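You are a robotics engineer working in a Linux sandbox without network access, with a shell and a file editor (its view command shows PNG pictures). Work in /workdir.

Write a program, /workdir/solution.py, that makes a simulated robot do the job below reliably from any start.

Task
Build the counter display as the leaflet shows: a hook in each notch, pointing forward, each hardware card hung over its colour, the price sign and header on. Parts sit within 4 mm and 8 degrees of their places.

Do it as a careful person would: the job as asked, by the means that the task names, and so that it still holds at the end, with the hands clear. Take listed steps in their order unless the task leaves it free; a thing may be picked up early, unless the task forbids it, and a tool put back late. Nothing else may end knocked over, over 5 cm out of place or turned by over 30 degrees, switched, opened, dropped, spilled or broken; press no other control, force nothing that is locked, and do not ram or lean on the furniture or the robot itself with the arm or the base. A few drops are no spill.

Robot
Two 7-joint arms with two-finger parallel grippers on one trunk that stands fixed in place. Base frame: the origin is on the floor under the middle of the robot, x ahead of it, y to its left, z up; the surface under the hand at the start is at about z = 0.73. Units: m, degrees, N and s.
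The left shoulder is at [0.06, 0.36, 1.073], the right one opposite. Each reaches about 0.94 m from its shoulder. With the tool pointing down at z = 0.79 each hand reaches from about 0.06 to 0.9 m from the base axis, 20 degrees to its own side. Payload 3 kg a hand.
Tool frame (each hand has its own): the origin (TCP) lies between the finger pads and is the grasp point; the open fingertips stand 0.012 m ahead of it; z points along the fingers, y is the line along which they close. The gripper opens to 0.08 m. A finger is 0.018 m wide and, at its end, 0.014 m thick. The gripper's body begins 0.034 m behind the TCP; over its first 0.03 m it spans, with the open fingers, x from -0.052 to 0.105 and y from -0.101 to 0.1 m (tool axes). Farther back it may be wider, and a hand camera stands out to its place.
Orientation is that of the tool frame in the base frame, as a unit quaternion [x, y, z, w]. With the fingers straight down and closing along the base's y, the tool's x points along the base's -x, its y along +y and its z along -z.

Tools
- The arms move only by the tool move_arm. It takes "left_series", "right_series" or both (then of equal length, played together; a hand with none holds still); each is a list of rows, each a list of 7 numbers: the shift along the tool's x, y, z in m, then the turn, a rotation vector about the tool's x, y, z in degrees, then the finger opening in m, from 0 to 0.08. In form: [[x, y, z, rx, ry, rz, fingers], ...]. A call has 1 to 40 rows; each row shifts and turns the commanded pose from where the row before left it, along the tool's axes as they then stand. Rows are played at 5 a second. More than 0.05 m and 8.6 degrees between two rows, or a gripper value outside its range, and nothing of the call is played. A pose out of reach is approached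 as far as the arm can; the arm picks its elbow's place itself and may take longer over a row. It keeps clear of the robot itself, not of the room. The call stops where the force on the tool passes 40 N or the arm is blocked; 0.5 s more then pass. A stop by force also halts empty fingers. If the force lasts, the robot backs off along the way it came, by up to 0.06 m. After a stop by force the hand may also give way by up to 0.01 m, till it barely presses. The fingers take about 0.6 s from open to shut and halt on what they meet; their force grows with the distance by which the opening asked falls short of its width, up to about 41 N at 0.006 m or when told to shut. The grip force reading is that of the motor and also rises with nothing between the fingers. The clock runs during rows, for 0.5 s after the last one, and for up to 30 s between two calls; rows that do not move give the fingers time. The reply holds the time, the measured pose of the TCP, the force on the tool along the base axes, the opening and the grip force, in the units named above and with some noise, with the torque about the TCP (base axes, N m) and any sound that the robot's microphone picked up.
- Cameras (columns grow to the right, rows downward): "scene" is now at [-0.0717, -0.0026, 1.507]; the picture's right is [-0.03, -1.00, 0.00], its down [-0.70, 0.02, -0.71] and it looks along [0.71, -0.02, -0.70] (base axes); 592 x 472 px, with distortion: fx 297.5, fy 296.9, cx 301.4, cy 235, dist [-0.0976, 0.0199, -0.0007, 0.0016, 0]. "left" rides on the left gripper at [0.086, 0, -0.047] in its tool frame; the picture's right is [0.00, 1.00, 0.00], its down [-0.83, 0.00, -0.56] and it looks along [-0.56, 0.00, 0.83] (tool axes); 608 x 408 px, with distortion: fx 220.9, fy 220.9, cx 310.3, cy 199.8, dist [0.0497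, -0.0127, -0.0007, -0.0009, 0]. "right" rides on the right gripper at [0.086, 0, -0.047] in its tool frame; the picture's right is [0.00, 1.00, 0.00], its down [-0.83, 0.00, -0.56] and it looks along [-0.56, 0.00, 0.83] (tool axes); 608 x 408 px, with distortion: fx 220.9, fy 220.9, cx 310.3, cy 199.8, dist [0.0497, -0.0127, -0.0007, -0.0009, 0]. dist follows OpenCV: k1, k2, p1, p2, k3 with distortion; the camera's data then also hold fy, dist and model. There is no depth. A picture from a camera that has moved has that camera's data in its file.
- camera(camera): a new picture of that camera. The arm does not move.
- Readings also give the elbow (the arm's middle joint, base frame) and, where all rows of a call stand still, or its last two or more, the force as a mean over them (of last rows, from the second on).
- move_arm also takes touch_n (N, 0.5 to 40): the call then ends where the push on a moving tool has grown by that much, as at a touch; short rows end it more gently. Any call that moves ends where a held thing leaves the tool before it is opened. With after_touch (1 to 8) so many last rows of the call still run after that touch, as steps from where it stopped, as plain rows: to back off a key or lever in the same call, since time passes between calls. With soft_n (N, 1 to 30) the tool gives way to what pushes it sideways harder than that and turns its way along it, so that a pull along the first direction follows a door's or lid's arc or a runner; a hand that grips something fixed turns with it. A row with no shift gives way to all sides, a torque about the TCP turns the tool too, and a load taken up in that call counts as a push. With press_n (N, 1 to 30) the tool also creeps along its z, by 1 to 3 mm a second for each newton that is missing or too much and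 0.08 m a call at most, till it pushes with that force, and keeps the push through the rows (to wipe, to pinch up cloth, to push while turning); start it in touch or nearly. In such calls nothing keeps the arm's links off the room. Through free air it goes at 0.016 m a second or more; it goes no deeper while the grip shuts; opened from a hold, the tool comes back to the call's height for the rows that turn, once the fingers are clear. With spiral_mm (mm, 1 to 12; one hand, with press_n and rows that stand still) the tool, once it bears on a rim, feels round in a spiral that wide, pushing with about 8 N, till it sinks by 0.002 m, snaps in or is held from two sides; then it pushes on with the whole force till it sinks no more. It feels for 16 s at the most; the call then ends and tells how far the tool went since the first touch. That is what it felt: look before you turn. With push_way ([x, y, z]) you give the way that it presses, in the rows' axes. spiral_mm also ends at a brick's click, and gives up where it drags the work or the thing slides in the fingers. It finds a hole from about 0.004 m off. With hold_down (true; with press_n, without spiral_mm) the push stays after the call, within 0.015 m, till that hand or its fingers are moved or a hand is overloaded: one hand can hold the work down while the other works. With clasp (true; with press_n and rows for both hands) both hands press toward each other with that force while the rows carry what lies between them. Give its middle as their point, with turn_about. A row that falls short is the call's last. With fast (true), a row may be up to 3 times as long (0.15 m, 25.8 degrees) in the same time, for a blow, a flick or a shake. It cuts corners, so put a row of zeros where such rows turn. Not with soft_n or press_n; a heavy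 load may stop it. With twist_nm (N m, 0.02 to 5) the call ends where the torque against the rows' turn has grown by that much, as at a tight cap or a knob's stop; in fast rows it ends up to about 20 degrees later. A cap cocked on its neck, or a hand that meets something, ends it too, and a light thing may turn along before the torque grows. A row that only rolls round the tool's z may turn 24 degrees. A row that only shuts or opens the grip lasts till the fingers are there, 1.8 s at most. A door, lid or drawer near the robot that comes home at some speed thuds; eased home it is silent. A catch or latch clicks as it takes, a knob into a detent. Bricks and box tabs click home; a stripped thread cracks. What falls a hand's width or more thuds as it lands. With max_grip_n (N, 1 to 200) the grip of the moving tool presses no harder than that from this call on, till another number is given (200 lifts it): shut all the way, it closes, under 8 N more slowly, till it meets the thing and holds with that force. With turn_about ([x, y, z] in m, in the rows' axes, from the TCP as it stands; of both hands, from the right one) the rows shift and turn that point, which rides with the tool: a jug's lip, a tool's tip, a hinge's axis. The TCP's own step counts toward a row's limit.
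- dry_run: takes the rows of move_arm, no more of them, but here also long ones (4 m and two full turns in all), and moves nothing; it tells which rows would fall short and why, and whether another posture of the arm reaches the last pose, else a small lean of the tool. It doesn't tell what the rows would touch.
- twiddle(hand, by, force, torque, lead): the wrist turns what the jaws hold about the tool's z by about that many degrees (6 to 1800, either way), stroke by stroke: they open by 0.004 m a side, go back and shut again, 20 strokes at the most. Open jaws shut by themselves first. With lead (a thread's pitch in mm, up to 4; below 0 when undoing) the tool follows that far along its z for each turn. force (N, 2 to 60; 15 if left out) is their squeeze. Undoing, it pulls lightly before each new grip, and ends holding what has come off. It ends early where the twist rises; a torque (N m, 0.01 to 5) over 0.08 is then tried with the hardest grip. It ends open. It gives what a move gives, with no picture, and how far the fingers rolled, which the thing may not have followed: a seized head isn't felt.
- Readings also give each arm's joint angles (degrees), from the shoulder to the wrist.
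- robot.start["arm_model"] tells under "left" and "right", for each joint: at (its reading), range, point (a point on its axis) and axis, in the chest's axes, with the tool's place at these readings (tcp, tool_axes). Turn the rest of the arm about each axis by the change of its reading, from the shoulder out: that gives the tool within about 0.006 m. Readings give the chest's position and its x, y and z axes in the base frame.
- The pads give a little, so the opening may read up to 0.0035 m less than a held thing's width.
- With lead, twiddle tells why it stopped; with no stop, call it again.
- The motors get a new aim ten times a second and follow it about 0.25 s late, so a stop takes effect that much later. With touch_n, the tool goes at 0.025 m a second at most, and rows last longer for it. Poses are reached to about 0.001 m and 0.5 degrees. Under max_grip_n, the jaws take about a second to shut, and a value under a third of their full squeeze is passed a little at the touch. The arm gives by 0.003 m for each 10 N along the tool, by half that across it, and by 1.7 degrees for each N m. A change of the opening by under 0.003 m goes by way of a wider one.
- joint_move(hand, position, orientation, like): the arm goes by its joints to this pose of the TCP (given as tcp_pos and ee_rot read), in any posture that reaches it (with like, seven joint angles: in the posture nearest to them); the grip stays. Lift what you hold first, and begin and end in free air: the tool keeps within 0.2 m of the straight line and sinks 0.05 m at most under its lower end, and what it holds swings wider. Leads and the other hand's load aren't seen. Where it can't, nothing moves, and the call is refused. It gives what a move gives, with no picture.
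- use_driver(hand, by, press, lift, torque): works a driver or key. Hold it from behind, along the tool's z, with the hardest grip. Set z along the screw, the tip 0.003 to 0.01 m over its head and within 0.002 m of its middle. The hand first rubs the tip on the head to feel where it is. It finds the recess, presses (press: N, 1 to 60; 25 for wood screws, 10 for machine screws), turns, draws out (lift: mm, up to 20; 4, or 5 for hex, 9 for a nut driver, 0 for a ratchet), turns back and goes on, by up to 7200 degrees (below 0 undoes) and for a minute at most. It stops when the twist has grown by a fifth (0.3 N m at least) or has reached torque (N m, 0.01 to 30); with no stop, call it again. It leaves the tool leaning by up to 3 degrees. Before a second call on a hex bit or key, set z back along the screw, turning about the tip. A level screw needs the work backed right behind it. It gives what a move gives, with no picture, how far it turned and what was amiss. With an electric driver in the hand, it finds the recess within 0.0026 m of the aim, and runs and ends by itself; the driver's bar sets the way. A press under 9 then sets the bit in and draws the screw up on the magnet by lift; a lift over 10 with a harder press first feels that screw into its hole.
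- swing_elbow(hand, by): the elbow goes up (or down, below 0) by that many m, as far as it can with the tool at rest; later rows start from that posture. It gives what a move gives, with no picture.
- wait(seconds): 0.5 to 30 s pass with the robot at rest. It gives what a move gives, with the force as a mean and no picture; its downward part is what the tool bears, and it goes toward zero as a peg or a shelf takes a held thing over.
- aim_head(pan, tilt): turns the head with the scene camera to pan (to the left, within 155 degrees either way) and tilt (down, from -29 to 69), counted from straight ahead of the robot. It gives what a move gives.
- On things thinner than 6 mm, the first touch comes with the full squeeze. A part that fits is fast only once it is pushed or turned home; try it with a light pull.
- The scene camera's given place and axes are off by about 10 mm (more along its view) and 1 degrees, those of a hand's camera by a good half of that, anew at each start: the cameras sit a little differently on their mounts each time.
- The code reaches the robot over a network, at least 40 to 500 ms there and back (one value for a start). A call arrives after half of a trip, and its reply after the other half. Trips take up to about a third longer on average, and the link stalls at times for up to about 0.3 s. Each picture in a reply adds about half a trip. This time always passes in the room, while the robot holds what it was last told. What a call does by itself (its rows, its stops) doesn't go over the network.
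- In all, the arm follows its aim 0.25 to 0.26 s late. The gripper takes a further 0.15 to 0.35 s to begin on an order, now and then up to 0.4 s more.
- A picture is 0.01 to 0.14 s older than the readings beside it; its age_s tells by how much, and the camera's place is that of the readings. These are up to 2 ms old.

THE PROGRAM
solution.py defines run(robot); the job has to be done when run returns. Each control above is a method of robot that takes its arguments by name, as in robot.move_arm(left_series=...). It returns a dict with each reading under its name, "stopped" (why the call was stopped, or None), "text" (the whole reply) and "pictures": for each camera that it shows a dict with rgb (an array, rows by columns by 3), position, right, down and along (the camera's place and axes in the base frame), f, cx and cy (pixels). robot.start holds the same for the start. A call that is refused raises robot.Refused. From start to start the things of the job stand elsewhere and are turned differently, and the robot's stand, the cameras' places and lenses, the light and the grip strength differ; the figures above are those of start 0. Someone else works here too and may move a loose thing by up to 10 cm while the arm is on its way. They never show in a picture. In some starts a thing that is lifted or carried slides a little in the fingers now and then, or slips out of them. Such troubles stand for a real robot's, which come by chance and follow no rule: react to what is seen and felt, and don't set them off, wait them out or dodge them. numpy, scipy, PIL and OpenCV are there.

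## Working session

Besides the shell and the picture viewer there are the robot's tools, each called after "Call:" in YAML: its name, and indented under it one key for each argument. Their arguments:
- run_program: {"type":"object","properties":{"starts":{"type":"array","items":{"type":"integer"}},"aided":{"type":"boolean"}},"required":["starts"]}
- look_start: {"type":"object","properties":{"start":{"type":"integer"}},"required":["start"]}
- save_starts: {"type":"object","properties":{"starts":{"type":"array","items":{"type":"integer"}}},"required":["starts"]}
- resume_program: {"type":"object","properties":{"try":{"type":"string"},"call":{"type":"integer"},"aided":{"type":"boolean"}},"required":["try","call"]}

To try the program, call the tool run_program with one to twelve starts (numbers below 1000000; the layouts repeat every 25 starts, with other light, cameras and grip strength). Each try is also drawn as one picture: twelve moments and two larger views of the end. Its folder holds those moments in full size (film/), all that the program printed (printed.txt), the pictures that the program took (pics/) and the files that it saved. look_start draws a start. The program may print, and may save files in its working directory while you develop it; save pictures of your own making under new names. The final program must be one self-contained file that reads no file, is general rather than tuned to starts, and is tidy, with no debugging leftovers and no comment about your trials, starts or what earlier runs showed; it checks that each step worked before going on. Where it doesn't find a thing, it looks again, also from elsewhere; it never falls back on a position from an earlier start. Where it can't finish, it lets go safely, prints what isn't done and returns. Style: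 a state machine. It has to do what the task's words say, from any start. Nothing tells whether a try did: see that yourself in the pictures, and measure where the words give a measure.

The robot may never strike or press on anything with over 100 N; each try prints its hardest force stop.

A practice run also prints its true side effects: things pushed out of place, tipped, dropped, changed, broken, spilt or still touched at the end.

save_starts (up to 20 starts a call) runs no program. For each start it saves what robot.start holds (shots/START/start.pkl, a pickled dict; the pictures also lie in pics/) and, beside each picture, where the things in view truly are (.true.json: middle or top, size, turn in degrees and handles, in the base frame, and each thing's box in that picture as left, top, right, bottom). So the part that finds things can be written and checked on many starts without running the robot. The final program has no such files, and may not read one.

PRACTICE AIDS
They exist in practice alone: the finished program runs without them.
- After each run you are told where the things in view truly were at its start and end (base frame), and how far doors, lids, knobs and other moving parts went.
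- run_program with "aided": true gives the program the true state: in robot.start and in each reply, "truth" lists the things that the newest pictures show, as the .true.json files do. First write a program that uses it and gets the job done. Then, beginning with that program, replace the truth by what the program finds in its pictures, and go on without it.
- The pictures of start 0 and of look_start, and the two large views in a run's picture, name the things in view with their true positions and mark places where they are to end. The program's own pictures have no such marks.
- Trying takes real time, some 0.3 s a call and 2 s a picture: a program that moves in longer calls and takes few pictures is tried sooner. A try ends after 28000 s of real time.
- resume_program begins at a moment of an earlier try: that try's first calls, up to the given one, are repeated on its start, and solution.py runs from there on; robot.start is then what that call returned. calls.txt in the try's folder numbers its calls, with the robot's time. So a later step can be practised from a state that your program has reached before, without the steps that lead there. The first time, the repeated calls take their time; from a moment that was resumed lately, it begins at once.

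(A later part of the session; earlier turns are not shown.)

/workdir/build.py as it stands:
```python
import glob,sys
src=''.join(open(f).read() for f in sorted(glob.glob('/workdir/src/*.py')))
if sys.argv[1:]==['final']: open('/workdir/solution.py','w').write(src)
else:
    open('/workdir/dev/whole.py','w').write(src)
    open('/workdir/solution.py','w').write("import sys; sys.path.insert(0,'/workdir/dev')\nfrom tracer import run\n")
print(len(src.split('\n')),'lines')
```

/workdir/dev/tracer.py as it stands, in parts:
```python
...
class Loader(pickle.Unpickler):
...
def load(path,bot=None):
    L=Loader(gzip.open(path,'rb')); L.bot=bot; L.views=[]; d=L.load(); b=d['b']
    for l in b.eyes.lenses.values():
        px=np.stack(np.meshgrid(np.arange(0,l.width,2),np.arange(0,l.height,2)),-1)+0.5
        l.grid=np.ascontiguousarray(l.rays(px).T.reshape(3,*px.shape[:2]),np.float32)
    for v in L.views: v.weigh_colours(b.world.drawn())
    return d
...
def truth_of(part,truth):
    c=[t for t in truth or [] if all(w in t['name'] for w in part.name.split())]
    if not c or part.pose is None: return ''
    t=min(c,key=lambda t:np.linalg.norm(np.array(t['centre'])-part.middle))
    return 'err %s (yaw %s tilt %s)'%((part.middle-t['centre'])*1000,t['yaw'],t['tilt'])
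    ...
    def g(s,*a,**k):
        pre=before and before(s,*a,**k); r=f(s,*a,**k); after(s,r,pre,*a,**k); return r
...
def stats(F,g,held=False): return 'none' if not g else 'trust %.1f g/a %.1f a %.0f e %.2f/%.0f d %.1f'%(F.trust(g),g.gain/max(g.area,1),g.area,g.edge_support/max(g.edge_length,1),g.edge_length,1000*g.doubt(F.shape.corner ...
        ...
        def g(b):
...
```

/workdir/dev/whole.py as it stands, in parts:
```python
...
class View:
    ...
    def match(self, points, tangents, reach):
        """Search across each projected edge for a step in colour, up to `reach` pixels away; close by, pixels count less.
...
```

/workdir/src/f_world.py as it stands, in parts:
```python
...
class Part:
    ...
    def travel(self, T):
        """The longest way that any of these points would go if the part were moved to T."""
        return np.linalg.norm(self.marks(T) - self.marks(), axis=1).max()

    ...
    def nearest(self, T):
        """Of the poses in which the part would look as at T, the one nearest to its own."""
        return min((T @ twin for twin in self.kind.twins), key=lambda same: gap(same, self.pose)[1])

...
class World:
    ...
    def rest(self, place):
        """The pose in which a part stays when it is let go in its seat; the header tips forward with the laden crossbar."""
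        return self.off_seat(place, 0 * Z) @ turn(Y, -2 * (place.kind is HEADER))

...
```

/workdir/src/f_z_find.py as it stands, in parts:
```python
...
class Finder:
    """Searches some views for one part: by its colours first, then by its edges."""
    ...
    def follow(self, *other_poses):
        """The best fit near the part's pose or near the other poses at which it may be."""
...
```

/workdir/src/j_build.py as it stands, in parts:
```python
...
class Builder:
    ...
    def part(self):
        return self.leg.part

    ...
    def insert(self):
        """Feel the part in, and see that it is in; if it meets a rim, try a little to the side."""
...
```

```bash
cd /workdir; sed -n 1,175p runs/028_start191/printed.txt | grep -v "hand #\|observer\|gauge\|  carry\|set_down\|  approach" | cut -c1-200
```

```text
  survey #0 t=0
  board [724.7 -79.6 741.4] crossbar[-61   0  21]; header[-125    0   33]; post[100 240  96]; post[100 320  96]; red card[ 173 -117    8]; yellow card[ 129 -398    7]; blue card[ -84 -395    7]; green
LEG right post: red card[ 173 -117    8] w31~~ right (tilt 22 az 15 cam +0.4) -> [ -60. -225.    7.] (tilt 35 az 90 cam +0.6) real 222 cpu 38
    follow #60 red card 1v trust 3.3 g/a 3.3 a 9678 e 0.82/646 d 0.4 moved 0.7 0.2 err [-1.6  0.7  2.5] (yaw -64.0 tilt 77)
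    follow #62 red card 2v trust 3.5 g/a 3.3 a 24447 e 0.83/1303 d 0.3 moved 0.2 0.2 err [-1.7  0.8  2.4] (yaw -64.0 tilt 77)
grip: the red card is not in the fingers as it should be: they stand at 0.0 mm
  recover #69 t=144
    follow #77 red card 3v trust 0.3 g/a 2.1 a 11696 e 0.33/967 d 0.5 moved 28.9 15.6 err [-1.3  2.2  4.2] (yaw -66.0 tilt 85)
    follow #77 green card 3v trust -0.1 g/a 2.1 a 11245 e 0.25/1566 d 0.7 moved 19.8 24.9 err [-5.8 11.5  5.1] (yaw -65.0 tilt 79)
    follow #77 red card 3v trust 0.3 g/a 2.1 a 11696 e 0.33/967 d 0.5 moved 28.9 15.6 err [-1.3  2.2  4.2] (yaw -66.0 tilt 85)
    follow #80 red card 4v trust 0.3 g/a 1.4 a 13296 e 0.33/1721 d 0.6 moved 24.0 11.2 err [-7.3  5.3  9.5] (yaw -66.0 tilt 85)
    follow #83 red card 5v trust 0.3 g/a 2.1 a 19414 e 0.32/2228 d 0.5 moved 26.7 8.5 err [-1.7  4.5  7.4] (yaw -66.0 tilt 85)
    search red card 5 views none lost 
    follow #83 green card 5v trust -0.0 g/a 1.4 a 17239 e 0.27/2486 d 0.5 moved 14.0 27.3 err [-9.2 17.2  3.7] (yaw -65.0 tilt 79)
    follow #85 green card 6v trust -0.2 g/a 1.4 a 21107 e 0.24/2663 d 0.5 moved 13.5 25.2 err [-9.4 17.9  5. ] (yaw -65.0 tilt 79)
    follow #87 green card 7v trust -0.4 g/a 1.2 a 27740 e 0.21/2960 d 0.4 moved 13.3 23.6 err [-9.1 20.1  3.1] (yaw -65.0 tilt 79)
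  search #87 t=178
    follow #93 green card 3v trust 2.4 g/a 1.9 a 9283 e 0.68/1384 d 0.6 moved 0.3 0.2 err [-1.1  0.2  1.7] (yaw -65.0 tilt 79)
LEG right post: header[-125    0   33] w6 right (tilt 0 az -4 cam +0.0) -> [ 115. -236.   58.] (tilt 31 az -47 cam +0.2) real 316 cpu 48
    follow #96 header 1v trust 3.2 g/a 4.0 a 4816 e 0.88/883 d 0.8 moved 0.6 0.4 err [-1.   0.3  1.9] (yaw -90.0 tilt 0)
    follow #98 header 2v trust 2.9 g/a 3.8 a 12411 e 0.83/1677 d 0.7 moved 0.6 0.1 err [-1.1 -0.1  2.4] (yaw -90.0 tilt 0)
  rake #117 t=226
  RAKE red card [ 186 -145    3] stroke [16.1 27.7  0. ]
  RE-ROUTE right post: header[ 117 -233  117] w6 right (tilt 32 az -47 cam +0.2) -> [-150.  -25.   33.] (tilt 1 az -70 cam +0.0) real 381 cpu 51
    touch #128 short [ 0.8  1.4 16. ] F [-0.1  0.1 -0.9] [0. 0. 1.]
  verify #130 t=253
    follow #131 header 1v trust 3.4 g/a 4.1 a 4548 e 0.92/852 d 1.7 moved 2.0 0.5 err [-1.5  1.4  2. ] (yaw -90.0 tilt 0)
    search red card 1 views none lost 
  search #131 t=253
    follow #137 green card 3v trust 1.4 g/a 1.9 a 10668 e 0.50/1535 d 0.6 moved 4.7 5.4 err [-0.8  0.9  3.1] (yaw -70.0 tilt 78)
LEG right post: header[-149  -24   34] w6 right (tilt 0 az 164 cam -0.0) -> [  84. -227.   61.] (tilt 31 az -62 cam +0.2) real 408 cpu 55
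    follow #139 header 1v trust 3.4 g/a 4.1 a 4555 e 0.91/826 d 1.7 moved 2.5 0.6 err [-1.9  0.1  2.2] (yaw -90.0 tilt 0)
    follow #141 header 2v trust 3.4 g/a 4.0 a 11537 e 0.90/1567 d 1.1 moved 3.1 0.7 err [-2.  -0.9  2.3] (yaw -90.0 tilt 0)
  rake #152 t=287
  RAKE red card [ 186 -159    6] stroke [15.6 15.5 -0. ]
  RE-ROUTE right post: header[  86 -224  119] w6 right (tilt 31 az -62 cam +0.2) -> [-150.  -25.   33.] (tilt 0 az 140 cam -0.0) real 459 cpu 57
    touch #163 short [-0.7 -0.3 15.7] F [ 0.1 -0.4 -0.5] [12. -1.  0.]
  verify #165 t=314
    follow #166 header 1v trust 3.4 g/a 4.1 a 4758 e 0.92/544 d 0.9 moved 1.8 0.2 err [-1.   0.7  1.5] (yaw -90.0 tilt 0)
    search red card 1 views none lost 
  search #166 t=314
    follow #172 green card 3v trust 0.9 g/a 1.4 a 12640 e 0.43/1493 d 0.7 moved 4.5 5.1 err [-2.   2.5  2.2] (yaw -73.0 tilt 77)
    search red card 3 views trust 0.6 g/a 2.6 a 10187 e 0.37/1475 d 0.6 [ 184 -160   17] err [-0.6  9.  13. ] (yaw -73.0 tilt 77)
    follow #172 green card 3v trust 1.3 g/a 1.4 a 12674 e 0.51/1334 d 0.7 moved 6.1 3.7 err [-0.9  2.1  6.8] (yaw -73.0 tilt 77)
LEG right post: header[-152  -24   33] w6 right (tilt 15 az 90 cam -0.3) -> [  86. -233.   61.] (tilt 30 az -32 cam -0.1) real 498 cpu 63
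    follow #180 header 1v trust 3.2 g/a 4.4 a 4732 e 0.88/694 d 1.1 moved 0.8 0.1 err [-1.1  1.5  1.6] (yaw -90.0 tilt 0)
    follow #182 header 2v trust 2.9 g/a 3.8 a 13671 e 0.83/1189 d 0.9 moved 1.0 0.0 err [-1.1  0.7  2.1] (yaw -90.0 tilt 0)
  rake #196 t=358
  RAKE red card [ 184 -168    6] stroke [12. 12. -0.]
  RE-ROUTE right post: header[  90 -227  122] w6 right (tilt 30 az -33 cam -0.0) -> [-150.  -25.   33.] (tilt 15 az 90 cam -0.3) real 548 cpu 66
    touch #209 short [-0.6  0.6 15.9] F [-0.2 -0.1 -1.6] [-1. -5.  1.]
  verify #211 t=390
    follow #212 header 1v trust 3.3 g/a 4.4 a 4551 e 0.91/468 d 1.0 moved 2.5 0.2 err [-0.9  1.5  1.5] (yaw -91.0 tilt 0)
    search red card 1 views none lost 
  search #212 t=390
    follow #218 green card 3v trust 1.0 g/a 1.3 a 12480 e 0.47/1615 d 0.6 moved 6.1 4.8 err [-0.6  2.5  2.8] (yaw -74.0 tilt 77)
LEG right post: green card[ 182 -212    7] w46~ right (tilt 17 az 22 cam +0.3) -> [-15. 225.   7.] (tilt 30 az -0 cam +0.5) real 580 cpu 70
    follow #221 green card 1v trust 2.0 g/a 1.6 a 10968 e 0.75/402 d 0.6 moved 1.6 2.0 err [-0.9  1.   2.6] (yaw -74.0 tilt 77)
    follow #223 green card 2v trust 2.4 g/a 1.5 a 27916 e 0.77/795 d 0.3 moved 0.3 0.7 err [-0.9  1.   2.3] (yaw -74.0 tilt 77)
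    touch #234 short [ 0.9 -0.   9.9] F [0.6 0.5 0. ] [-1.  1. -1.]
  verify #236 t=430
    follow #237 green card 1v trust 3.0 g/a 3.4 a 11967 e 0.77/531 d 0.2 moved 6.5 0.2 err [-1.1  0.8  2.6] (yaw -90.0 tilt 90)
LEG right post: header[-151  -22   33] w6 right (tilt 45 az 89 cam -0.7) -> [  89. -352.   61.] (tilt 43 az 81 cam -0.5) real 616 cpu 72
    follow #241 header 1v trust 2.9 g/a 4.9 a 9702 e 0.86/354 d 0.4 moved 0.8 0.1 err [-1.3  0.9  1.7] (yaw -91.0 tilt 0)
    follow #243 header 2v trust 2.9 g/a 4.5 a 25109 e 0.84/641 d 0.3 moved 0.1 0.0 err [-1.3  0.8  1.6] (yaw -91.0 tilt 0)
  rake #254 t=455
  RAKE red card [ 184 -173    6] stroke [ 29.2 108.1   0. ]
  RE-ROUTE right post: header[  89 -346  119] w6 right (tilt 43 az 81 cam -0.5) -> [-150.  -25.   33.] (tilt 45 az 90 cam -0.7) real 679 cpu 75
    touch #271 short [ 0.5 -0.3 16.3] F [ 0.2  0.1 -1.1] [-7.  1. -1.]
  verify #273 t=500
    follow #274 header 1v trust 3.2 g/a 4.9 a 9101 e 0.92/256 d 0.5 moved 3.1 0.3 err [-1.6  0.9  1.5] (yaw -90.0 tilt 0)
    search red card 1 views none lost 
  search #274 t=500
    follow #281 yellow card 3v trust 3.7 g/a 2.7 a 14723 e 0.87/1646 d 0.5 moved 0.8 0.1 err [-1.5  0.6  1.5] (yaw 162.0 tilt 90)
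LEG right post: red card[ 206 -235    0] w44~~ right (tilt 40 az -3 cam +0.6) -> [  45. -225.    7.] (tilt 40 az -0 cam +0.6) real 716 cpu 79
    follow #284 red card 1v trust 3.6 g/a 3.3 a 10061 e 0.86/530 d 0.5 moved 0.5 0.4 err [-1.   0.9  2. ] (yaw -32.0 tilt 86)
    follow #286 red card 2v trust 3.7 g/a 3.4 a 24968 e 0.87/1043 d 0.3 moved 0.2 0.3 err [-1.1  0.8  1.9] (yaw -32.0 tilt 86)
grip: the red card is not in the fingers as it should be: they stand at 0.0 mm
  recover #293 t=529
    follow #303 red card 3v trust 2.8 g/a 3.3 a 10995 e 0.73/1535 d 0.5 moved 31.7 3.5 err [-1.   1.5  1.7] (yaw -32.0 tilt 90)
LEG right post: red card[ 215 -265   -2] w44~~ right (tilt 40 az 1 cam +0.6) -> [  30. -225.    7.] (tilt 40 az -0 cam +0.6) real 750 cpu 81
    follow #306 red card 1v trust 3.5 g/a 3.3 a 10001 e 0.85/527 d 0.2 moved 0.3 0.1 err [-1.   1.2  1.8] (yaw -32.0 tilt 90)
    follow #308 red card 2v trust 3.6 g/a 3.4 a 25004 e 0.85/1037 d 0.2 moved 0.2 0.0 err [-1.1  1.2  2. ] (yaw -32.0 tilt 90)
grip: the red card is not in the fingers as it should be: they stand at 0.2 mm
  recover #315 t=569
    follow #322 red card 3v trust 0.9 g/a 2.5 a 9404 e 0.42/1450 d 0.5 moved 26.1 6.4 err [-3.6  3.4  1.2] (yaw -43.0 tilt 90)
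    follow #322 yellow card 3v trust 3.3 g/a 2.9 a 5013 e 0.82/618 d 0.6 moved 0.5 0.1 err [-1.5  1.   1.2] (yaw 162.0 tilt 90)
    follow #322 red card 3v trust 0.9 g/a 2.5 a 9404 e 0.42/1450 d 0.5 moved 26.1 6.4 err [-3.6  3.4  1.2] (yaw -43.0 tilt 90)
    follow #324 red card 4v trust 0.2 g/a 1.7 a 14638 e 0.30/1940 d 0.5 moved 19.1 14.8 err [-10.8  -3.2   7.1] (yaw -43.0 tilt 90)
    follow #326 red card 5v trust 2.9 g/a 3.3 a 21476 e 0.74/2594 d 0.4 moved 27.9 11.2 err [-1.5  1.4  1.5] (yaw -43.0 tilt 90)
LEG right post: header[-152  -26   33] w6 right (tilt 45 az 90 cam -0.7) -> [ 124. -331.   53.] (tilt 35 az 30 cam -0.6) real 810 cpu 84
    follow #330 header 1v trust 3.1 g/a 5.0 a 9536 e 0.88/352 d 0.4 moved 0.4 0.1 err [-1.6  1.3  1.6] (yaw -90.0 tilt 0)
    follow #332 header 2v trust 2.9 g/a 4.5 a 25163 e 0.84/640 d 0.3 moved 0.1 0.1 err [-1.6  1.1  1.7] (yaw -90.0 tilt 0)
  rake #344 t=616
  RAKE red card [ 243 -262   -3] stroke [58.1 33.4 -0. ]
    touch #347 short [26.4 14.2 -1.2] F [-0.2  0.2 -1.2] [-2.  8. -2.]
  RE-ROUTE right post: header[ 154 -313  112] w6 right (tilt 35 az 30 cam -0.6) -> [-150.  -25.   33.] (tilt 45 az 90 cam -0.7) real 886 cpu 86
    touch #356 short [-0.5  0.3 15.9] F [-0.2  0.6 -0.9] [-2.  0. -1.]
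  verify #358 t=645
    follow #359 header 1v trust 3.1 g/a 5.0 a 9251 e 0.90/253 d 0.5 moved 1.8 0.1 err [-0.7  1.   1.6] (yaw -90.0 tilt 0)
    search red card 1 views none lost 
  search #359 t=645
    follow #366 yellow card 3v trust 3.4 g/a 3.0 a 22368 e 0.81/1689 d 0.5 moved 0.4 0.1 err [-1.6  0.8  1.5] (yaw 162.0 tilt 90)
LEG right post: red card[ 221 -273   -2] w46~ right (tilt 40 az 30 cam +0.6) -> [  30. -375.    7.] (tilt 40 az 90 cam +0.6) real 922 cpu 90
    follow #369 red card 1v trust 3.4 g/a 3.6 a 10268 e 0.83/523 d 0.2 moved 0.8 0.1 err [-1.2  0.8  2.2] (yaw -60.0 tilt 90)
    follow #371 red card 2v trust 3.5 g/a 3.6 a 26229 e 0.84/1054 d 0.2 moved 0.2 0.0 err [-1.3  0.8  2.1] (yaw -60.0 tilt 90)
```

```bash
cd /workdir; sed -n 295,312p runs/028_start157/printed.txt | cut -c1-200; echo; sed -n 300,317p runs/028_start175/printed.txt | cut -c1-200; echo; sed -n 315,332p runs/028_start193/printed.txt | cut -c1-200; echo; sed -n 1,70p runs/028_start177/printed.txt | grep -v "hand #\|observer" | cut -c1-200
```

```text
    hand #593 1v trust 3.0 g/a 2.3 a 14469 e 0.80/433 d 0.8 slid [ 0.5 -0.   0.2 -0.  -0.5  0.3] err [ 0.9 -0.5  1. ] (yaw -111.0 tilt 86)
  carry #593 t=977
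    hand #600 1v trust 2.7 g/a 2.7 a 15097 e 0.73/439 d 0.9 slid [ 0.5  0.  -0.5  0.5 -2.7  0.8] err [-1.7  0.6  0.1] (yaw 89.0 tilt 0)
    hand #600 1v trust 3.2 g/a 2.8 a 14701 e 0.80/431 d 0.9 slid [ 1.1  0.   0.9 -0.6  2.2 -0.5] err [-1.   0.7  1.2] (yaw 89.0 tilt 0)
  watch #600 t=988
    observer dist 225 elev 63 az 63 along-y 0.40
    hand #603 2v trust 2.6 g/a 2.8 a 15736 e 0.69/766 d 0.8 slid [-0.3  0.6  0.1  0.3 -0.9  0.1] err [-0.8  0.1  0.7] (yaw 89.0 tilt 0)
    gauge 2v seat [ 2.2  1.   0.3  0.8 -2.8 -0.3] part-seat [-59.6  -1.   10.6  -0.2   4.1   0. ] d 0.6 err [-0.7  0.1  0.6] (yaw 89.0 tilt 0)
    hand #609 2v trust 3.0 g/a 2.9 a 15122 e 0.76/753 d 0.8 slid [-0.1 -0.   1.  -0.1  1.  -0.1] err [0.  0.4 0.9] (yaw 89.0 tilt 1)
    gauge 2v seat [ 2.4  0.6  0.   0.3 -2.9 -0.5] part-seat [-41.7  -0.4   9.2  -0.3   3.   -0. ] d 0.7 err [-0.6  0.3  0.9] (yaw 89.0 tilt 1)
    hand #612 2v trust 2.9 g/a 2.7 a 13722 e 0.74/718 d 0.8 slid [ 0.4  0.   0.7 -0.2  1.  -0.1] err [-0.6 -0.6  0.2] (yaw 89.0 tilt 1)
    gauge 2v seat [ 1.8  1.   0.4  0.6 -2.5 -0.6] part-seat [-1.7 -1.3  0.9 -0.7  2.4  0.1] d 0.7 err [-0.8 -0.6 -0.1] (yaw 89.0 tilt 1)
  verify #615 t=1013
    follow #617 yellow card 2v trust 1.4 g/a 2.2 a 8002 e 0.50/805 d 0.4 moved 2.4 0.9 err [-0.6 -0.6  5. ] (yaw 89.0 tilt 2)
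    gauge 2v seat [ 2.7 -0.3 -1.3  0.1 -6.4 -0.3] part-seat [-3.1 -0.1  4.2  0.   4.9 -0.4] d 0.3 err [-0.7 -0.6  5.2] (yaw 89.0 tilt 2)
    gauge 3v seat [ 3.4 -0.5 -1.7 -0.2 -6.9 -0.3] part-seat [-3.6  0.1  4.6  0.3  5.5 -0.3] d 0.2 err [-0.6 -0.6  5.1] (yaw 89.0 tilt 2)
the yellow card sits badly and is taken again
LEG yellow card: yellow card[ 47  34 135] w46 right (tilt 76 az -1 cam +1.0) -> yellow card (tilt 75 az -0 cam +1.0) real 1504 cpu 124

    hand #600 1v trust 3.9 g/a 3.5 a 15490 e 0.92/409 d 0.9 slid [-0.3  0.  -0.4 -0.4 -0.7  0.3] err [-0.1  0.8  2.3] (yaw 175.0 tilt 90)
  carry #600 t=1129
    hand #607 1v trust 3.7 g/a 3.3 a 15668 e 0.89/416 d 0.9 slid [ 0.7 -0.   1.4 -0.2 -1.5  0.1] err [-0.2  0.5  0.7] (yaw 89.0 tilt 0)
    hand #607 1v trust 3.7 g/a 3.3 a 15615 e 0.89/414 d 0.9 slid [-0.1 -0.  -0.   0.  -0.   0. ] err [-0.2  0.5  0.6] (yaw 89.0 tilt 0)
  watch #607 t=1141
    observer dist 226 elev 49 az 69 along-y 0.61
    hand #610 2v trust 3.1 g/a 3.0 a 16801 e 0.78/830 d 0.8 slid [ 0.5  0.2  0.4 -0.4  1.  -0. ] err [0.2 0.2 1.3] (yaw 89.0 tilt 0)
    gauge 2v seat [ 0.7  1.   0.8  0.5 -1.6 -0.7] part-seat [-58.9  -1.6  10.7  -0.6   2.9  -0.3] d 0.6 err [-0.4  0.2  1.4] (yaw 89.0 tilt 0)
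    hand #616 2v trust 3.1 g/a 3.0 a 16625 e 0.77/828 d 0.8 slid [ 0.1 -0.   0.7  0.1  0.9  0. ] err [-0.1 -0.5  1.7] (yaw 89.0 tilt 1)
    gauge 2v seat [ 0.2  1.1  0.9  0.8 -1.4 -0.4] part-seat [-39.9   0.2   9.3  -0.5   1.3  -0.5] d 0.6 err [-0.7 -0.5  1.8] (yaw 89.0 tilt 1)
    hand #622 2v trust 3.1 g/a 2.7 a 14719 e 0.78/762 d 0.8 slid [-0.3  0.   0.4  0.1  0.2 -0. ] err [-0.3 -0.   0.7] (yaw 89.0 tilt 1)
    gauge 2v seat [ 0.3  1.2  1.1  1.1 -1.3 -0.3] part-seat [-0.6 -0.3  2.3 -1.3  0.8  0. ] d 0.6 err [-0.2 -0.1  0.9] (yaw 89.0 tilt 1)
  verify #625 t=1172
    follow #627 yellow card 2v trust 1.8 g/a 2.3 a 8216 e 0.57/895 d 0.4 moved 1.1 1.1 err [-0.6  1.2  5.5] (yaw 90.0 tilt 2)
    gauge 2v seat [ 2.5  2.  -0.9  1.2 -6.1 -0.3] part-seat [-2.5 -0.8  3.8 -1.8  4.5 -0.3] d 0.3 err [-0.3  1.2  6.1] (yaw 90.0 tilt 2)
    gauge 3v seat [ 2.6  2.  -1.   1.5 -6.3  0.1] part-seat [-2.6 -0.8  4.2 -2.   4.6 -0.8] d 0.2 err [-0.3  1.2  6.4] (yaw 90.0 tilt 2)
the yellow card sits badly and is taken again
LEG yellow card: yellow card[ 48  35 135] w46 right (tilt 62 az -1 cam +0.9) -> yellow card (tilt 60 az -0 cam +0.9) real 1667 cpu 127

    gauge 2v seat [ 0.8 -1.7  1.3 -1.  -0.7 -0.6] part-seat [-39.9   0.4   9.9   0.7   0.7  -1.1] d 0.6 err [-1.2 -0.4  1.4] (yaw 88.0 tilt 2)
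    touch #669 short [-30.5   0.9   5.8] F [-2.3 -0.2 -0.7] [ 4. -4. -1.]
    hand #676 2v trust 2.7 g/a 2.8 a 15621 e 0.71/745 d 0.8 slid [-0.4  0.  -0.5  0.1  0.1 -0. ] err [-1.2  0.2  1.2] (yaw 90.0 tilt 2)
    gauge 2v seat [ 0.2 -1.6  1.6 -0.7 -0.3 -0.6] part-seat [-40.1   1.    8.3   0.9   0.1   0.3] d 0.7 err [-0.9  0.2  1.4] (yaw 90.0 tilt 2)
    touch #680 short [-30.8   1.5   6.2] F [-1.6  0.5 -0.7] [-2. -4.  0.]
    hand #687 2v trust 2.7 g/a 2.8 a 15736 e 0.71/743 d 0.8 slid [-0.2 -0.  -0.2  0.3  0.   0.2] err [-1.3 -0.3  0.6] (yaw 90.0 tilt 2)
    gauge 2v seat [ 0.4 -2.3  1.  -1.5 -0.7 -0.6] part-seat [-40.5   4.1   9.5   1.5   0.9   0.4] d 0.7 err [-1.1 -0.2  0.5] (yaw 90.0 tilt 2)
    touch #691 short [-30.2   1.2   5.3] F [-2.4 -0.1  0.5] [ -3. -11.   1.]
    hand #698 2v trust 2.6 g/a 2.8 a 15674 e 0.70/736 d 0.8 slid [-0.   0.  -0.2  0.1  0.1  0. ] err [-1.5  0.3  1. ] (yaw 89.0 tilt 2)
    gauge 2v seat [ 1.1 -2.8  0.4 -2.3 -1.5 -0.1] part-seat [-40.3  -1.7  11.    1.8   1.5  -0.6] d 0.7 err [-1.4  0.3  1.1] (yaw 89.0 tilt 2)
    hand #704 2v trust 2.8 g/a 2.7 a 14462 e 0.74/681 d 0.8 slid [ 0.5 -0.   1.1 -0.   1.4  0.9] err [-0.4 -0.5  1.7] (yaw 90.0 tilt 2)
    gauge 2v seat [ 1.1 -2.4  0.5 -1.4 -1.4  0.2] part-seat [-1.2 -2.2  2.4  1.5  1.1 -0.4] d 0.7 err [-1.1 -0.3  1.6] (yaw 90.0 tilt 2)
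  verify #707 t=1059
    follow #709 yellow card 2v trust 1.1 g/a 1.9 a 9042 e 0.45/860 d 0.4 moved 1.3 2.8 err [-1.5  0.5  5.1] (yaw 89.0 tilt 3)
    gauge 2v seat [ 3.5 -1.9 -1.6 -1.6 -5.1 -0.2] part-seat [-3.8  0.1  3.4  4.2  6.  -1.3] d 0.4 err [-1.5  0.6  5.1] (yaw 89.0 tilt 3)
    gauge 3v seat [ 3.5 -1.8 -1.9 -1.6 -6.2 -0.4] part-seat [-3.9 -0.1  4.3  4.3  7.2 -1. ] d 0.3 err [-1.7  0.5  5.6] (yaw 89.0 tilt 3)
the yellow card sits badly and is taken again
LEG yellow card: yellow card[ 47  32 135] w46 right (tilt 59 az 0 cam +0.9) -> yellow card (tilt 60 az -0 cam +0.9) real 1689 cpu 149

  survey #0 t=0
    search post 14 views trust 0.9 g/a 3.2 a 11648 e 0.50/2433 d 0.5 [100 241  96] err [ 0.6 -0.5  1.7] (yaw -90.0 tilt 0)
    search post 14 views trust 0.8 g/a 3.7 a 12393 e 0.49/2274 d 0.5 [100 321  96] err [ 0.7 -0.5  1.6] (yaw -90.0 tilt 0)
    search price sign 14 views trust 1.0 g/a 0.6 a 4669 e 0.59/958 d 0.5 [-101 -300   21] err [-0.1 -1.4  1. ] (yaw -90.0 tilt 0)
    search hook 14 views trust 1.2 g/a 2.8 a 2646 e 0.55/1282 d 0.5 [-106  404   12] err [-0.1 -0.5  1.1] (yaw -96.0 tilt 0)
    search hook 14 views trust 1.0 g/a 2.8 a 3250 e 0.52/1255 d 0.5 [-134  295   12] err [-0.2  0.7  1. ] (yaw 30.0 tilt 0)
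    search hook 14 views trust 1.0 g/a 3.3 a 2163 e 0.53/1132 d 0.6 [ 27 293  12] err [ 0.6 -0.   0.8] (yaw -147.0 tilt 0)
    search hook 14 views none lost 
    follow #56 crossbar 20v trust 1.7 g/a 3.4 a 45528 e 0.64/6589 d 0.4 moved 3.5 17.6 err [ 0.2  0.7 -0.5] (yaw 89.0 tilt 2)
    follow #56 post 20v trust 0.9 g/a 3.3 a 11673 e 0.51/2429 d 0.5 moved 1.3 0.0 err [ 0.9 -0.7  0.5] (yaw -90.0 tilt 0)
    follow #56 post 20v trust 0.8 g/a 3.9 a 12437 e 0.49/2209 d 0.5 moved 1.5 0.4 err [ 1.  -0.8  0.2] (yaw -90.0 tilt 0)
    follow #56 price sign 20v trust 1.0 g/a 1.3 a 4797 e 0.57/963 d 0.5 moved 1.3 0.1 err [ 0.  -1.2 -0.2] (yaw -90.0 tilt 0)
    follow #56 hook 20v trust 0.9 g/a 2.9 a 3293 e 0.51/1255 d 0.5 moved 1.3 1.1 err [-0.   0.2 -0.1] (yaw 30.0 tilt 0)
    search post 20 views trust 1.2 g/a 3.4 a 13650 e 0.55/2560 d 0.5 [100 240  96] err [ 1.  -0.8  0.7] (yaw -90.0 tilt 0)
    search post 20 views trust 1.0 g/a 2.8 a 18081 e 0.52/2522 d 0.5 [100 321  96] err [ 1.3 -0.5  0.5] (yaw -90.0 tilt 0)
    search price sign 20 views trust 1.2 g/a 0.9 a 8003 e 0.62/975 d 0.4 [-100 -300   21] err [ 0.2 -1.3 -0.3] (yaw -90.0 tilt 0)
    search hook 20 views trust 1.2 g/a 3.2 a 3903 e 0.56/1113 d 0.5 [-135  294   12] err [-0.4  0.6 -0.2] (yaw 30.0 tilt 0)
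  board [ 725.9 -131.   739.9] crossbar[-37 -98  19]; header[-125    0   33]; post[100 240  96]; post[100 321  96]; red card[121 -20  23]; yellow card[ -60 -418    8]; blue card[-155 -327    7]; green
  search #79 t=188
  survey #79 t=188
    follow #110 post 14v trust 0.9 g/a 3.3 a 10814 e 0.51/2321 d 0.5 moved 0.7 0.7 err [ 1.1 -0.9  0. ] (yaw -90.0 tilt 0)
    follow #110 post 14v trust 0.8 g/a 3.8 a 13287 e 0.50/2553 d 0.5 moved 0.4 1.5 err [ 0.9 -0.7  0.5] (yaw -90.0 tilt 0)
    follow #110 price sign 14v trust 0.6 g/a 0.7 a 3890 e 0.53/810 d 0.5 moved 0.3 0.1 err [ 0.2 -1.2 -0. ] (yaw -90.0 tilt 0)
    follow #110 hook 14v trust 0.7 g/a 2.4 a 2886 e 0.48/1317 d 0.5 moved 0.1 0.6 err [ 0.5 -0.5 -0.2] (yaw -96.0 tilt 0)
    follow #110 hook 14v trust 0.9 g/a 2.6 a 3127 e 0.52/1364 d 0.5 moved 1.2 1.9 err [ 0.8  0.6 -0.2] (yaw 30.0 tilt 0)
    follow #110 hook 14v trust 0.9 g/a 3.4 a 2360 e 0.52/1109 d 0.5 moved 0.4 0.3 err [ 1.  -0.4 -0.4] (yaw -147.0 tilt 0)
    search hook 14 views trust 0.5 g/a 3.4 a 1243 e 0.46/632 d 0.9 [159 377  20] err [ 1.3 -0.6  0.1] (yaw -66.0 tilt 30)
    search hook 16 views trust 0.5 g/a 3.6 a 3868 e 0.45/1166 d 0.6 [158 377  21] err [ 0.5 -0.3  0.6] (yaw -66.0 tilt 30)
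  board [ 725.9 -131.   739.9] crossbar[-36 -99  19]; header[-125    0   33]; post[100 240  95]; post[ 99 320  96]; red card[121 -20  22]; yellow card[ -60 -418    8]; blue card[-155 -327    7]; green
LEG right post: red card[121 -20  22] w46 right (tilt 11 az 60 cam +0.1) -> [-45. 225.   7.] (tilt 30 az 30 cam +0.5) real 414 cpu 95
  approach #115 t=264
    follow #119 red card 1v trust 3.4 g/a 3.1 a 9604 e 0.83/525 d 0.5 moved 1.3 1.5 err [ 0.1 -0.8  0.3] (yaw -73.0 tilt 67)
    follow #121 red card 2v trust 3.3 g/a 3.1 a 23689 e 0.81/1048 d 0.3 moved 0.3 0.2 err [-0.  -0.8  0.6] (yaw -73.0 tilt 67)
  carry #129 t=300
  set_down #132 t=304
    touch #134 short [-0.3 -0.3 15.8] F [-0.5 -0.4 -0.3] [-3.  0. -2.]
  verify #136 t=313
    follow #137 red card 1v trust 3.4 g/a 3.2 a 9469 e 0.84/525 d 0.2 moved 2.3 1.1 err [ 0.2 -1.2  0.6] (yaw -59.0 tilt 90)
LEG right post: post[100 240  95] w18 right (tilt 45 az -0 cam +0.7) -> right post (tilt 45 az -0 cam +0.7) real 463 cpu 100
  approach #137 t=313
    follow #140 post 1v trust 1.3 g/a 0.1 a 1788 e 0.67/222 d 1.0 moved 2.1 0.6 err [ 0.7 -1.2  2.1] (yaw -90.0 tilt 0)
    follow #142 post 2v trust 0.9 g/a -0.4 a 3570 e 0.59/437 d 0.5 moved 1.8 0.5 err [ 0.7 -1.4  0.3] (yaw -90.0 tilt 0)
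  carry #150 t=336
  watch #156 t=345
    gauge 2v seat [-0.1  1.2  1.1 -0.2 -0.2  0. ] part-seat [-0.  -1.9 61.8  0.2  0.3 -0.2] d 0.8 err [ 0.1 -0.3  1.8] (yaw -90.0 tilt 0)
    gauge 2v seat [-0.1  1.5  1.2 -0.2 -0.2  0. ] part-seat [-0.7 -0.8 40.4 -0.2  0.2  0.3] d 0.8 err [0.6 0.1 0.4] (yaw -90.0 tilt 0)
    touch #169 short [ 1.  -0.8 20. ] F [ 0.4 -0.4 -0.2] [-3.  4. -3.]
    gauge 2v seat [ 0.   0.8  0.7 -0.1 -0.2  0. ] part-seat [0.5 0.3 3.5 0.  0.9 0.1] d 0.8 err [-0.   0.1  3.1] (yaw -90.0 tilt 0)
  verify #173 t=371
    follow #175 post 2v trust 1.0 g/a 2.2 a 2669 e 0.53/529 d 1.3 moved 2.1 1.8 err [-0.1 -1.9  1.6] (yaw -90.0 tilt 0)
    gauge 2v seat [-0.1 -0.2  1.4 -0.2 -0.  -0. ] part-seat [-1.1 -1.5  0.9 -0.9  1.  -1.7] d 1.0 err [-0.6 -2.5  2.2] (yaw -90.0 tilt 0)
    gauge 3v seat [-0.1 -0.2  1.1 -0.1 -0.  -0. ] part-seat [-0.7 -1.5  0.9 -1.1  0.8  1.7] d 0.6 err [-0.2 -2.6  1.9] (yaw -90.0 tilt 0)
the post sits badly and is taken again
LEG right post: post[  84 -151  113] w18 right (tilt 44 az 92 cam +0.7) -> right post (tilt 45 az 90 cam +0.7) real 544 cpu 105
  approach #180 t=386
    follow #183 post 1v trust 1.5 g/a 3.9 a 3403 e 0.64/199 d 1.1 moved 2.3 1.8 err [ 0.1 -1.4 -0.1] (yaw -90.0 tilt 0)
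    follow #185 post 2v trust 1.9 g/a 2.8 a 6240 e 0.69/334 d 0.8 moved 1.4 1.0 err [ 0.3 -0.4  0.8] (yaw -90.0 tilt 0)
```

```bash
cd /workdir; python - <<'E'
import glob,re
for f in sorted(glob.glob('runs/0[12]*_start*/printed.txt')):
    L=open(f).read().split('\n')
    idx=[i for i,l in enumerate(L) if l.startswith('LEG')]+[len(L)]
    for a,b in zip(idx,idx[1:]):
        if '~~' in L[a]:
            tr=[l for l in L[a+1:b] if re.match(r'^[a-z_]+: ',l)]
            went=any(l.startswith('  carry') for l in L[a+1:b])
            print(f[5:17],L[a].split(': ',1)[1].split('->')[0],'|','carried' if went else '-',tr[:1])
E
```

```text
012_start43/ hook[210 329  -2] w24~~ left (tilt 35 az -24 cam +0.6)  | carried []
012_start52/ hook[159 377  21] w16~~ left (tilt 24 az -4 cam +0.3)  | carried []
012_start54/ hook[209 327   2] w21~~ left (tilt 45 az -52 cam +0.7)  | carried []
012_start55/ hook[162 313  20] w21~~ left (tilt 43 az -55 cam +0.6)  | carried []
012_start66/ green card[ 159 -177    7] w31~~ right (tilt 27 az 51 cam -0.4)  | - ['grip: the green card is not in the fingers as it should be: they stand at 0.0 mm']
012_start73/ crossbar[161 -13  13] w24~~ right (tilt 32 az 71 cam +0.5)  | carried []
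012_start73/ blue card[-51 -94   9] w46~~ right (tilt 19 az -21 cam +0.3)  | carried []
015_start56/ hook[138 267  12] w3~~ left (tilt 25 az -74 cam +0.4)  | - ['grip: the hook is not in the fingers as it should be: they stand at 0.0 mm']
015_start56/ hook[140 267  12] w3~~ left (tilt 20 az -71 cam -0.3)  | - ['grip: the hook is not in the fingers as it should be: they stand at 0.0 mm']
015_start56/ hook[140 266  12] w3~~ left (tilt 20 az -66 cam -0.3)  | - ['grip: the hook is not in the fingers as it should be: they stand at 0.0 mm']
015_start56/ hook[139 265  12] w3~~ left (tilt 25 az -54 cam +0.4)  | - ['grip: the hook is not in the fingers as it should be: they stand at 0.0 mm']
015_start68/ hook[210 329  -1] w24~~ left (tilt 35 az -24 cam +0.6)  | - []
015_start80/ hook[ 55 193  26] w24~~ left (tilt 28 az 22 cam +0.5)  | - []
017_start102 hook[159 377  21] w16~~ left (tilt 23 az -5 cam +0.3)  | carried []
017_start104 hook[209 327   2] w21~~ left (tilt 40 az -52 cam +0.6)  | carried []
017_start106 hook[138 267  12] w3~~ left (tilt 25 az -74 cam +0.4)  | carried []
017_start116 red card[ 173 -117    7] w31~~ right (tilt 22 az 14 cam +0.4)  | - ['grip: the red card is not in the fingers as it should be: they stand at 0.1 mm']
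017_start116 red card[ 179 -131    6] w31~~ right (tilt 24 az 8 cam +0.4)  | carried []
017_start118 hook[210 330  -2] w24~~ left (tilt 35 az -24 cam +0.6)  | carried []
017_start123 crossbar[160 -13  13] w14~~ right (tilt 22 az -0 cam -0.0)  | carried []
023_start115 hook[ 101 -186   53] w21~~ right (tilt 27 az 63 cam -0.4)  | - []
023_start120 hook[150 253  12] w16~~ left (tilt 15 az -47 cam -0.2)  | carried []
024_start134 red card[ 171 -345    8] w46~~ right (tilt 38 az -55 cam +0.5)  | - ['grip: the red card is not in the fingers as it should be: they stand at 0.0 mm']
024_start145 hook[150 254  12] w16~~ left (tilt 15 az -47 cam -0.2)  | carried []
025_start153 hook[178 -33  12] w16~~ right (tilt 32 az -17 cam +0.5)  | - []
025_start154 hook[209 328   2] w21~~ left (tilt 40 az -52 cam +0.6)  | carried []
025_start154 hook[17 44 29] w3~~ right (tilt 42 az -18 cam +0.6)  | - ['lift: the hook has slipped out of the right hand']
025_start154 hook[16 45 28] w3~~ right (tilt 41 az -18 cam +0.6)  | - ['lift: the hook has slipped out of the right hand']
025_start154 hook[16 46 28] w3~~ right (tilt 40 az -15 cam +0.6)  | - ['lift: the hook has slipped out of the right hand']
025_start154 hook[17 45 29] w3~~ left (tilt 55 az 6 cam +0.8)  | carried ['carry: the hook has slipped out of the left hand']
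025_start154 hook[18 45 28] w3~~ left (tilt 34 az 14 cam +0.5)  | carried []
025_start155 hook[161 314  21] w16~~ left (tilt 22 az -38 cam -0.0)  | carried []
025_start156 hook[138 267  12] w3~~ left (tilt 25 az -74 cam +0.4)  | - ['lift: the hook has slipped out of the left hand']
025_start156 hook[148 268  12] w16~~ left (tilt 36 az -50 cam +0.6)  | carried []
025_start156 green card[  24 -102   24] w46~~ right (tilt 20 az 32 cam -0.3)  | - ['grip: the green card is not in the fingers as it should be: they stand at 31.2 mm']
025_start170 hook[150 254  12] w16~~ left (tilt 15 az -47 cam -0.2)  | carried []
027_start181 hook[120 320  12] w21~~ left (tilt 25 az -43 cam -0.4)  | carried []
028_start145 hook[150 254  12] w16~~ left (tilt 15 az -47 cam -0.2)  | carried []
028_start175 red card[ 219 -279   -2] w46~~ right (tilt 30 az 2 cam +0.5)  | - ['grip: the red card is not in the fingers as it should be: they stand at 0.1 mm']
028_start191 red card[ 173 -117    8] w31~~ right (tilt 22 az 15 cam +0.4)  | - ['grip: the red card is not in the fingers as it should be: they stand at 0.0 mm']
028_start191 red card[ 206 -235    0] w44~~ right (tilt 40 az -3 cam +0.6)  | - ['grip: the red card is not in the fingers as it should be: they stand at 0.0 mm']
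028_start191 red card[ 215 -265   -2] w44~~ right (tilt 40 az 1 cam +0.6)  | - ['grip: the red card is not in the fingers as it should be: they stand at 0.2 mm']
028_start193 hook[209 329  -1] w21~~ left (tilt 40 az -9 cam +0.6)  | carried []
028_start206 hook[138 267  12] w3~~ left (tilt 25 az -74 cam +0.4)  | carried []
```

```bash
cd /workdir; python build.py >/dev/null; cat > dev/t_ver.py <<'E'
import sys,glob,re; sys.path.insert(0,'/workdir/dev')
from tracer import *
for f in sys.argv[1:]:
    d=load(f); w=d['b'].world; part=d['part']; place=d['b'].place; T0=part.pose; out=[]
    if not place or len(d['poses'])!=1: continue
    for extra in ([],[part.nearest(w.rest(place))]):
        F=Finder(w,part,d['views']); g=F.follow(*d['poses'],*extra); part.pose=g.pose
        out.append(stats(F,g)+' '+truth_of(part,d['truth'])[:22]); part.pose=T0
    print(f[8:],' || '.join(out),'%.1f'%(1000*part.travel(g.pose)),flush=True)
E
cd dev; python - <<'E' > /tmp/cases.txt
import glob,re
for f in sorted(glob.glob('../runs/028_start*/printed.txt')):
    L=open(f).read().split('\n')
    for i,l in enumerate(L):
        if l.startswith('  verify'):
            m=re.match(r'    follow #(\d+) (\w+ card) 2v',L[i+1])
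            if m: print(f.replace('printed.txt','case%04d_follow_%s.pk'%(int(m[1]),m[2].replace(' ','_'))))
E
wc -l /tmp/cases.txt; python t_ver.py $(cat /tmp/cases.txt) | cut -c1-220
```

```text
35 /tmp/cases.txt
028_start145/case0566_follow_red_card.pk trust -0.1 g/a -0.3 a 8804 e 0.59/829 d 0.4 err [ 0.5 -1.   5.5] ( || trust -0.1 g/a -0.3 a 8804 e 0.59/829 d 0.4 err [ 0.5 -1.   5.5] ( 3.4
028_start145/case0641_follow_yellow_card.pk trust 3.0 g/a 3.4 a 16807 e 0.77/834 d 0.3 err [-1.2 -0.5  1.6] ( || trust 3.0 g/a 3.4 a 16807 e 0.77/834 d 0.3 err [-1.2 -0.5  1.6] ( 2.9
028_start145/case0708_follow_blue_card.pk trust 2.9 g/a 3.0 a 8931 e 0.74/773 d 0.3 err [-1.  -0.8  1.3] ( || trust 2.9 g/a 3.0 a 8931 e 0.74/773 d 0.3 err [-1.  -0.8  1.3] ( 2.9
028_start145/case0747_follow_green_card.pk trust 1.8 g/a 1.7 a 17822 e 0.58/828 d 0.3 err [-0.8 -1.   6. ] ( || trust 1.8 g/a 1.7 a 17822 e 0.58/828 d 0.3 err [-0.8 -1.   6. ] ( 2.3
028_start157/case0577_follow_red_card.pk trust 1.4 g/a 3.0 a 8221 e 0.50/820 d 0.4 err [-1.5 -0.4  2.6] ( || trust 1.7 g/a 3.1 a 8142 e 0.55/823 d 0.4 err [-1.  -0.9  1.9] ( 3.4
028_start157/case0617_follow_yellow_card.pk trust 1.4 g/a 2.2 a 8002 e 0.50/805 d 0.4 err [-0.6 -0.6  5. ] ( || trust 2.6 g/a 3.2 a 7334 e 0.70/808 d 0.3 err [-0.9 -0.6  1.1] ( 3.7
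028_start157/case0658_follow_yellow_card.pk trust 1.3 g/a 2.5 a 7062 e 0.49/800 d 0.4 err [-1.7 -0.6  4.3] ( || trust 2.9 g/a 3.0 a 6420 e 0.74/794 d 0.4 err [-1.5 -0.6  1.5] ( 3.4
028_start157/case0723_follow_blue_card.pk trust 2.6 g/a 2.9 a 7901 e 0.70/858 d 0.3 err [-0.3 -0.1  1.7] ( || trust 2.6 g/a 2.9 a 7901 e 0.70/858 d 0.3 err [-0.3 -0.1  1.7] ( 2.9
028_start157/case0767_follow_green_card.pk trust 1.6 g/a 1.5 a 8420 e 0.57/823 d 0.4 err [-1.6 -1.4  4. ] ( || trust 1.9 g/a 1.6 a 8278 e 0.62/815 d 0.4 err [-2.2 -1.5  2.4] ( 2.8
028_start175/case0584_follow_red_card.pk trust 2.6 g/a 3.2 a 9110 e 0.70/840 d 0.3 err [-0.6 -0.7  2.2] ( || trust 2.6 g/a 3.2 a 9101 e 0.70/840 d 0.3 err [-0.6 -0.7  2.2] ( 1.7
028_start175/case0627_follow_yellow_card.pk trust 1.8 g/a 2.3 a 8216 e 0.57/895 d 0.4 err [-0.6  1.2  5.5] ( || trust 3.0 g/a 3.0 a 7654 e 0.76/846 d 0.3 err [-0.1  1.2  1.6] ( 3.4
028_start175/case0670_follow_yellow_card.pk trust 2.0 g/a 2.5 a 10449 e 0.61/772 d 0.4 err [-0.6  1.2  3.8] ( || trust 2.8 g/a 2.6 a 9792 e 0.72/766 d 0.3 err [-0.4  1.   2.1] ( 2.2
028_start175/case0712_follow_blue_card.pk trust 2.1 g/a 2.1 a 8994 e 0.63/817 d 0.3 err [-0.3  0.1  2.5] ( || trust 3.2 g/a 2.1 a 8841 e 0.79/804 d 0.3 err [-0.1  0.2  1.9] ( 3.6
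028_start175/case0799_follow_green_card.pk trust 1.9 g/a 1.2 a 9467 e 0.71/804 d 0.3 err [-0.1  0.3  1.6] ( || trust 1.9 g/a 1.2 a 9468 e 0.71/804 d 0.3 err [-0.1  0.3  1.6] ( 2.0
028_start177/case0641_follow_red_card.pk trust 3.2 g/a 2.2 a 7810 e 0.79/843 d 0.3 err [ 0.8 -0.5  1.5] ( || trust 3.2 g/a 2.2 a 7810 e 0.79/843 d 0.3 err [ 0.8 -0.5  1.5] ( 2.3
028_start177/case0684_follow_yellow_card.pk trust 2.4 g/a 3.0 a 8228 e 0.66/856 d 0.3 err [ 0.  -0.7  1. ] ( || trust 2.5 g/a 3.0 a 8217 e 0.69/856 d 0.3 err [ 0.1 -0.7  0.9] ( 1.9
028_start177/case0779_follow_blue_card.pk trust 2.8 g/a 2.0 a 9098 e 0.75/813 d 0.3 err [ 0.3 -1.2  1.8] ( || trust 2.8 g/a 2.0 a 9098 e 0.75/813 d 0.3 err [ 0.3 -1.2  1.8] ( 4.0
028_start177/case0846_follow_green_card.pk trust 2.0 g/a 1.5 a 10313 e 0.66/797 d 0.3 err [ 0.5 -0.8  1.1] ( || trust 2.0 g/a 1.5 a 10313 e 0.66/797 d 0.3 err [ 0.5 -0.8  1.1] ( 3.1
028_start191/case0845_follow_red_card.pk trust 2.7 g/a 3.1 a 9077 e 0.71/846 d 0.3 err [-1.8  1.2  2.4] ( || trust 2.7 g/a 3.1 a 9077 e 0.71/846 d 0.3 err [-1.8  1.2  2.4] ( 1.5
028_start191/case0938_follow_yellow_card.pk trust 2.6 g/a 3.4 a 15046 e 0.70/895 d 0.3 err [-1.8  1.4  2. ] ( || trust 2.7 g/a 3.4 a 15008 e 0.71/895 d 0.3 err [-1.7  1.4  1.9] ( 4.8
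028_start191/case0978_follow_blue_card.pk trust 2.2 g/a 2.9 a 9984 e 0.63/792 d 0.3 err [-2.2  1.2  2. ] ( || trust 2.2 g/a 2.9 a 9961 e 0.63/794 d 0.3 err [-2.2  1.2  2. ] ( 2.0
028_start191/case1018_follow_green_card.pk trust 2.1 g/a 2.3 a 8349 e 0.62/895 d 0.3 err [-1.6 -0.2  4.6] ( || trust 2.1 g/a 2.3 a 8349 e 0.62/895 d 0.3 err [-1.6 -0.2  4.6] ( 2.2
028_start193/case0610_follow_red_card.pk trust 1.3 g/a 1.7 a 8461 e 0.48/829 d 0.4 err [-0.7  1.5  5.6] ( || trust 1.5 g/a 2.4 a 8025 e 0.52/815 d 0.4 err [-0.7  1.5  2.5] ( 2.9
028_start193/case0709_follow_yellow_card.pk trust 1.1 g/a 1.9 a 9042 e 0.45/860 d 0.4 err [-1.5  0.5  5.1] ( || trust 2.7 g/a 2.7 a 8226 e 0.72/842 d 0.3 err [-0.9  0.8  1.2] ( 4.9
028_start193/case0779_follow_yellow_card.pk trust 1.5 g/a 2.6 a 9176 e 0.53/729 d 0.4 err [-1.5  1.7  2.9] ( || trust 1.5 g/a 2.6 a 9176 e 0.53/729 d 0.4 err [-1.5  1.7  2.9] ( 2.4
028_start193/case0873_follow_blue_card.pk trust 2.6 g/a 2.2 a 8941 e 0.70/809 d 0.4 err [-0.7  0.8  2.3] ( || trust 2.6 g/a 2.2 a 8941 e 0.70/809 d 0.4 err [-0.7  0.8  2.3] ( 3.9
028_start193/case0923_follow_green_card.pk trust -0.0 g/a 0.1 a 6961 e 0.53/738 d 0.4 err [0.7 0.7 5.5] (yaw || trust 1.0 g/a 0.4 a 7380 e 0.69/757 d 0.4 err [-0.6  0.6  2.1] ( 3.1
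028_start199/case0626_follow_red_card.pk trust 2.2 g/a 3.0 a 8152 e 0.64/867 d 0.3 err [ 0.7 -0.7  1.2] ( || trust 2.4 g/a 2.9 a 8150 e 0.66/867 d 0.3 err [ 0.7 -0.7  1.3] ( 1.6
028_start199/case0679_follow_yellow_card.pk trust 2.2 g/a 3.0 a 7954 e 0.63/880 d 0.4 err [ 0.4 -0.3  2. ] ( || trust 3.1 g/a 3.1 a 7754 e 0.77/871 d 0.3 err [ 0.5 -0.2  1.1] ( 2.7
028_start199/case0742_follow_blue_card.pk trust 2.0 g/a 2.7 a 8150 e 0.61/805 d 0.4 err [ 0.  -1.3  1.1] ( || trust 2.3 g/a 2.7 a 8010 e 0.64/798 d 0.3 err [ 0.3 -1.3  0.7] ( 3.1
028_start199/case0836_follow_green_card.pk trust 1.9 g/a 1.6 a 8138 e 0.61/802 d 0.4 err [ 0.3 -0.7  0.7] ( || trust 1.9 g/a 1.6 a 8138 e 0.61/802 d 0.4 err [ 0.3 -0.7  0.7] ( 2.3
028_start206/case0483_follow_red_card.pk trust 3.0 g/a 3.3 a 12718 e 0.76/881 d 0.3 err [-1.2 -1.   1.6] ( || trust 3.0 g/a 3.3 a 12718 e 0.76/881 d 0.3 err [-1.2 -1.   1.6] ( 1.7
028_start206/case0526_follow_yellow_card.pk trust 2.0 g/a 3.1 a 7963 e 0.61/865 d 0.4 err [-1.1 -0.5  1.9] ( || trust 3.1 g/a 3.1 a 7772 e 0.78/857 d 0.3 err [-0.8 -0.6  0.9] ( 2.7
028_start206/case0577_follow_blue_card.pk trust 1.6 g/a 2.5 a 9427 e 0.54/814 d 0.4 err [-1.6 -0.3  4.5] ( || trust 2.3 g/a 2.9 a 9037 e 0.65/814 d 0.4 err [-1.5 -0.4  2.9] ( 2.5
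028_start206/case0640_follow_green_card.pk trust 2.1 g/a 2.5 a 7891 e 0.63/816 d 0.4 err [-0.7 -1.1  1.7] ( || trust 2.2 g/a 2.5 a 7899 e 0.63/817 d 0.4 err [-0.7 -1.1  1.7] ( 3.1
```

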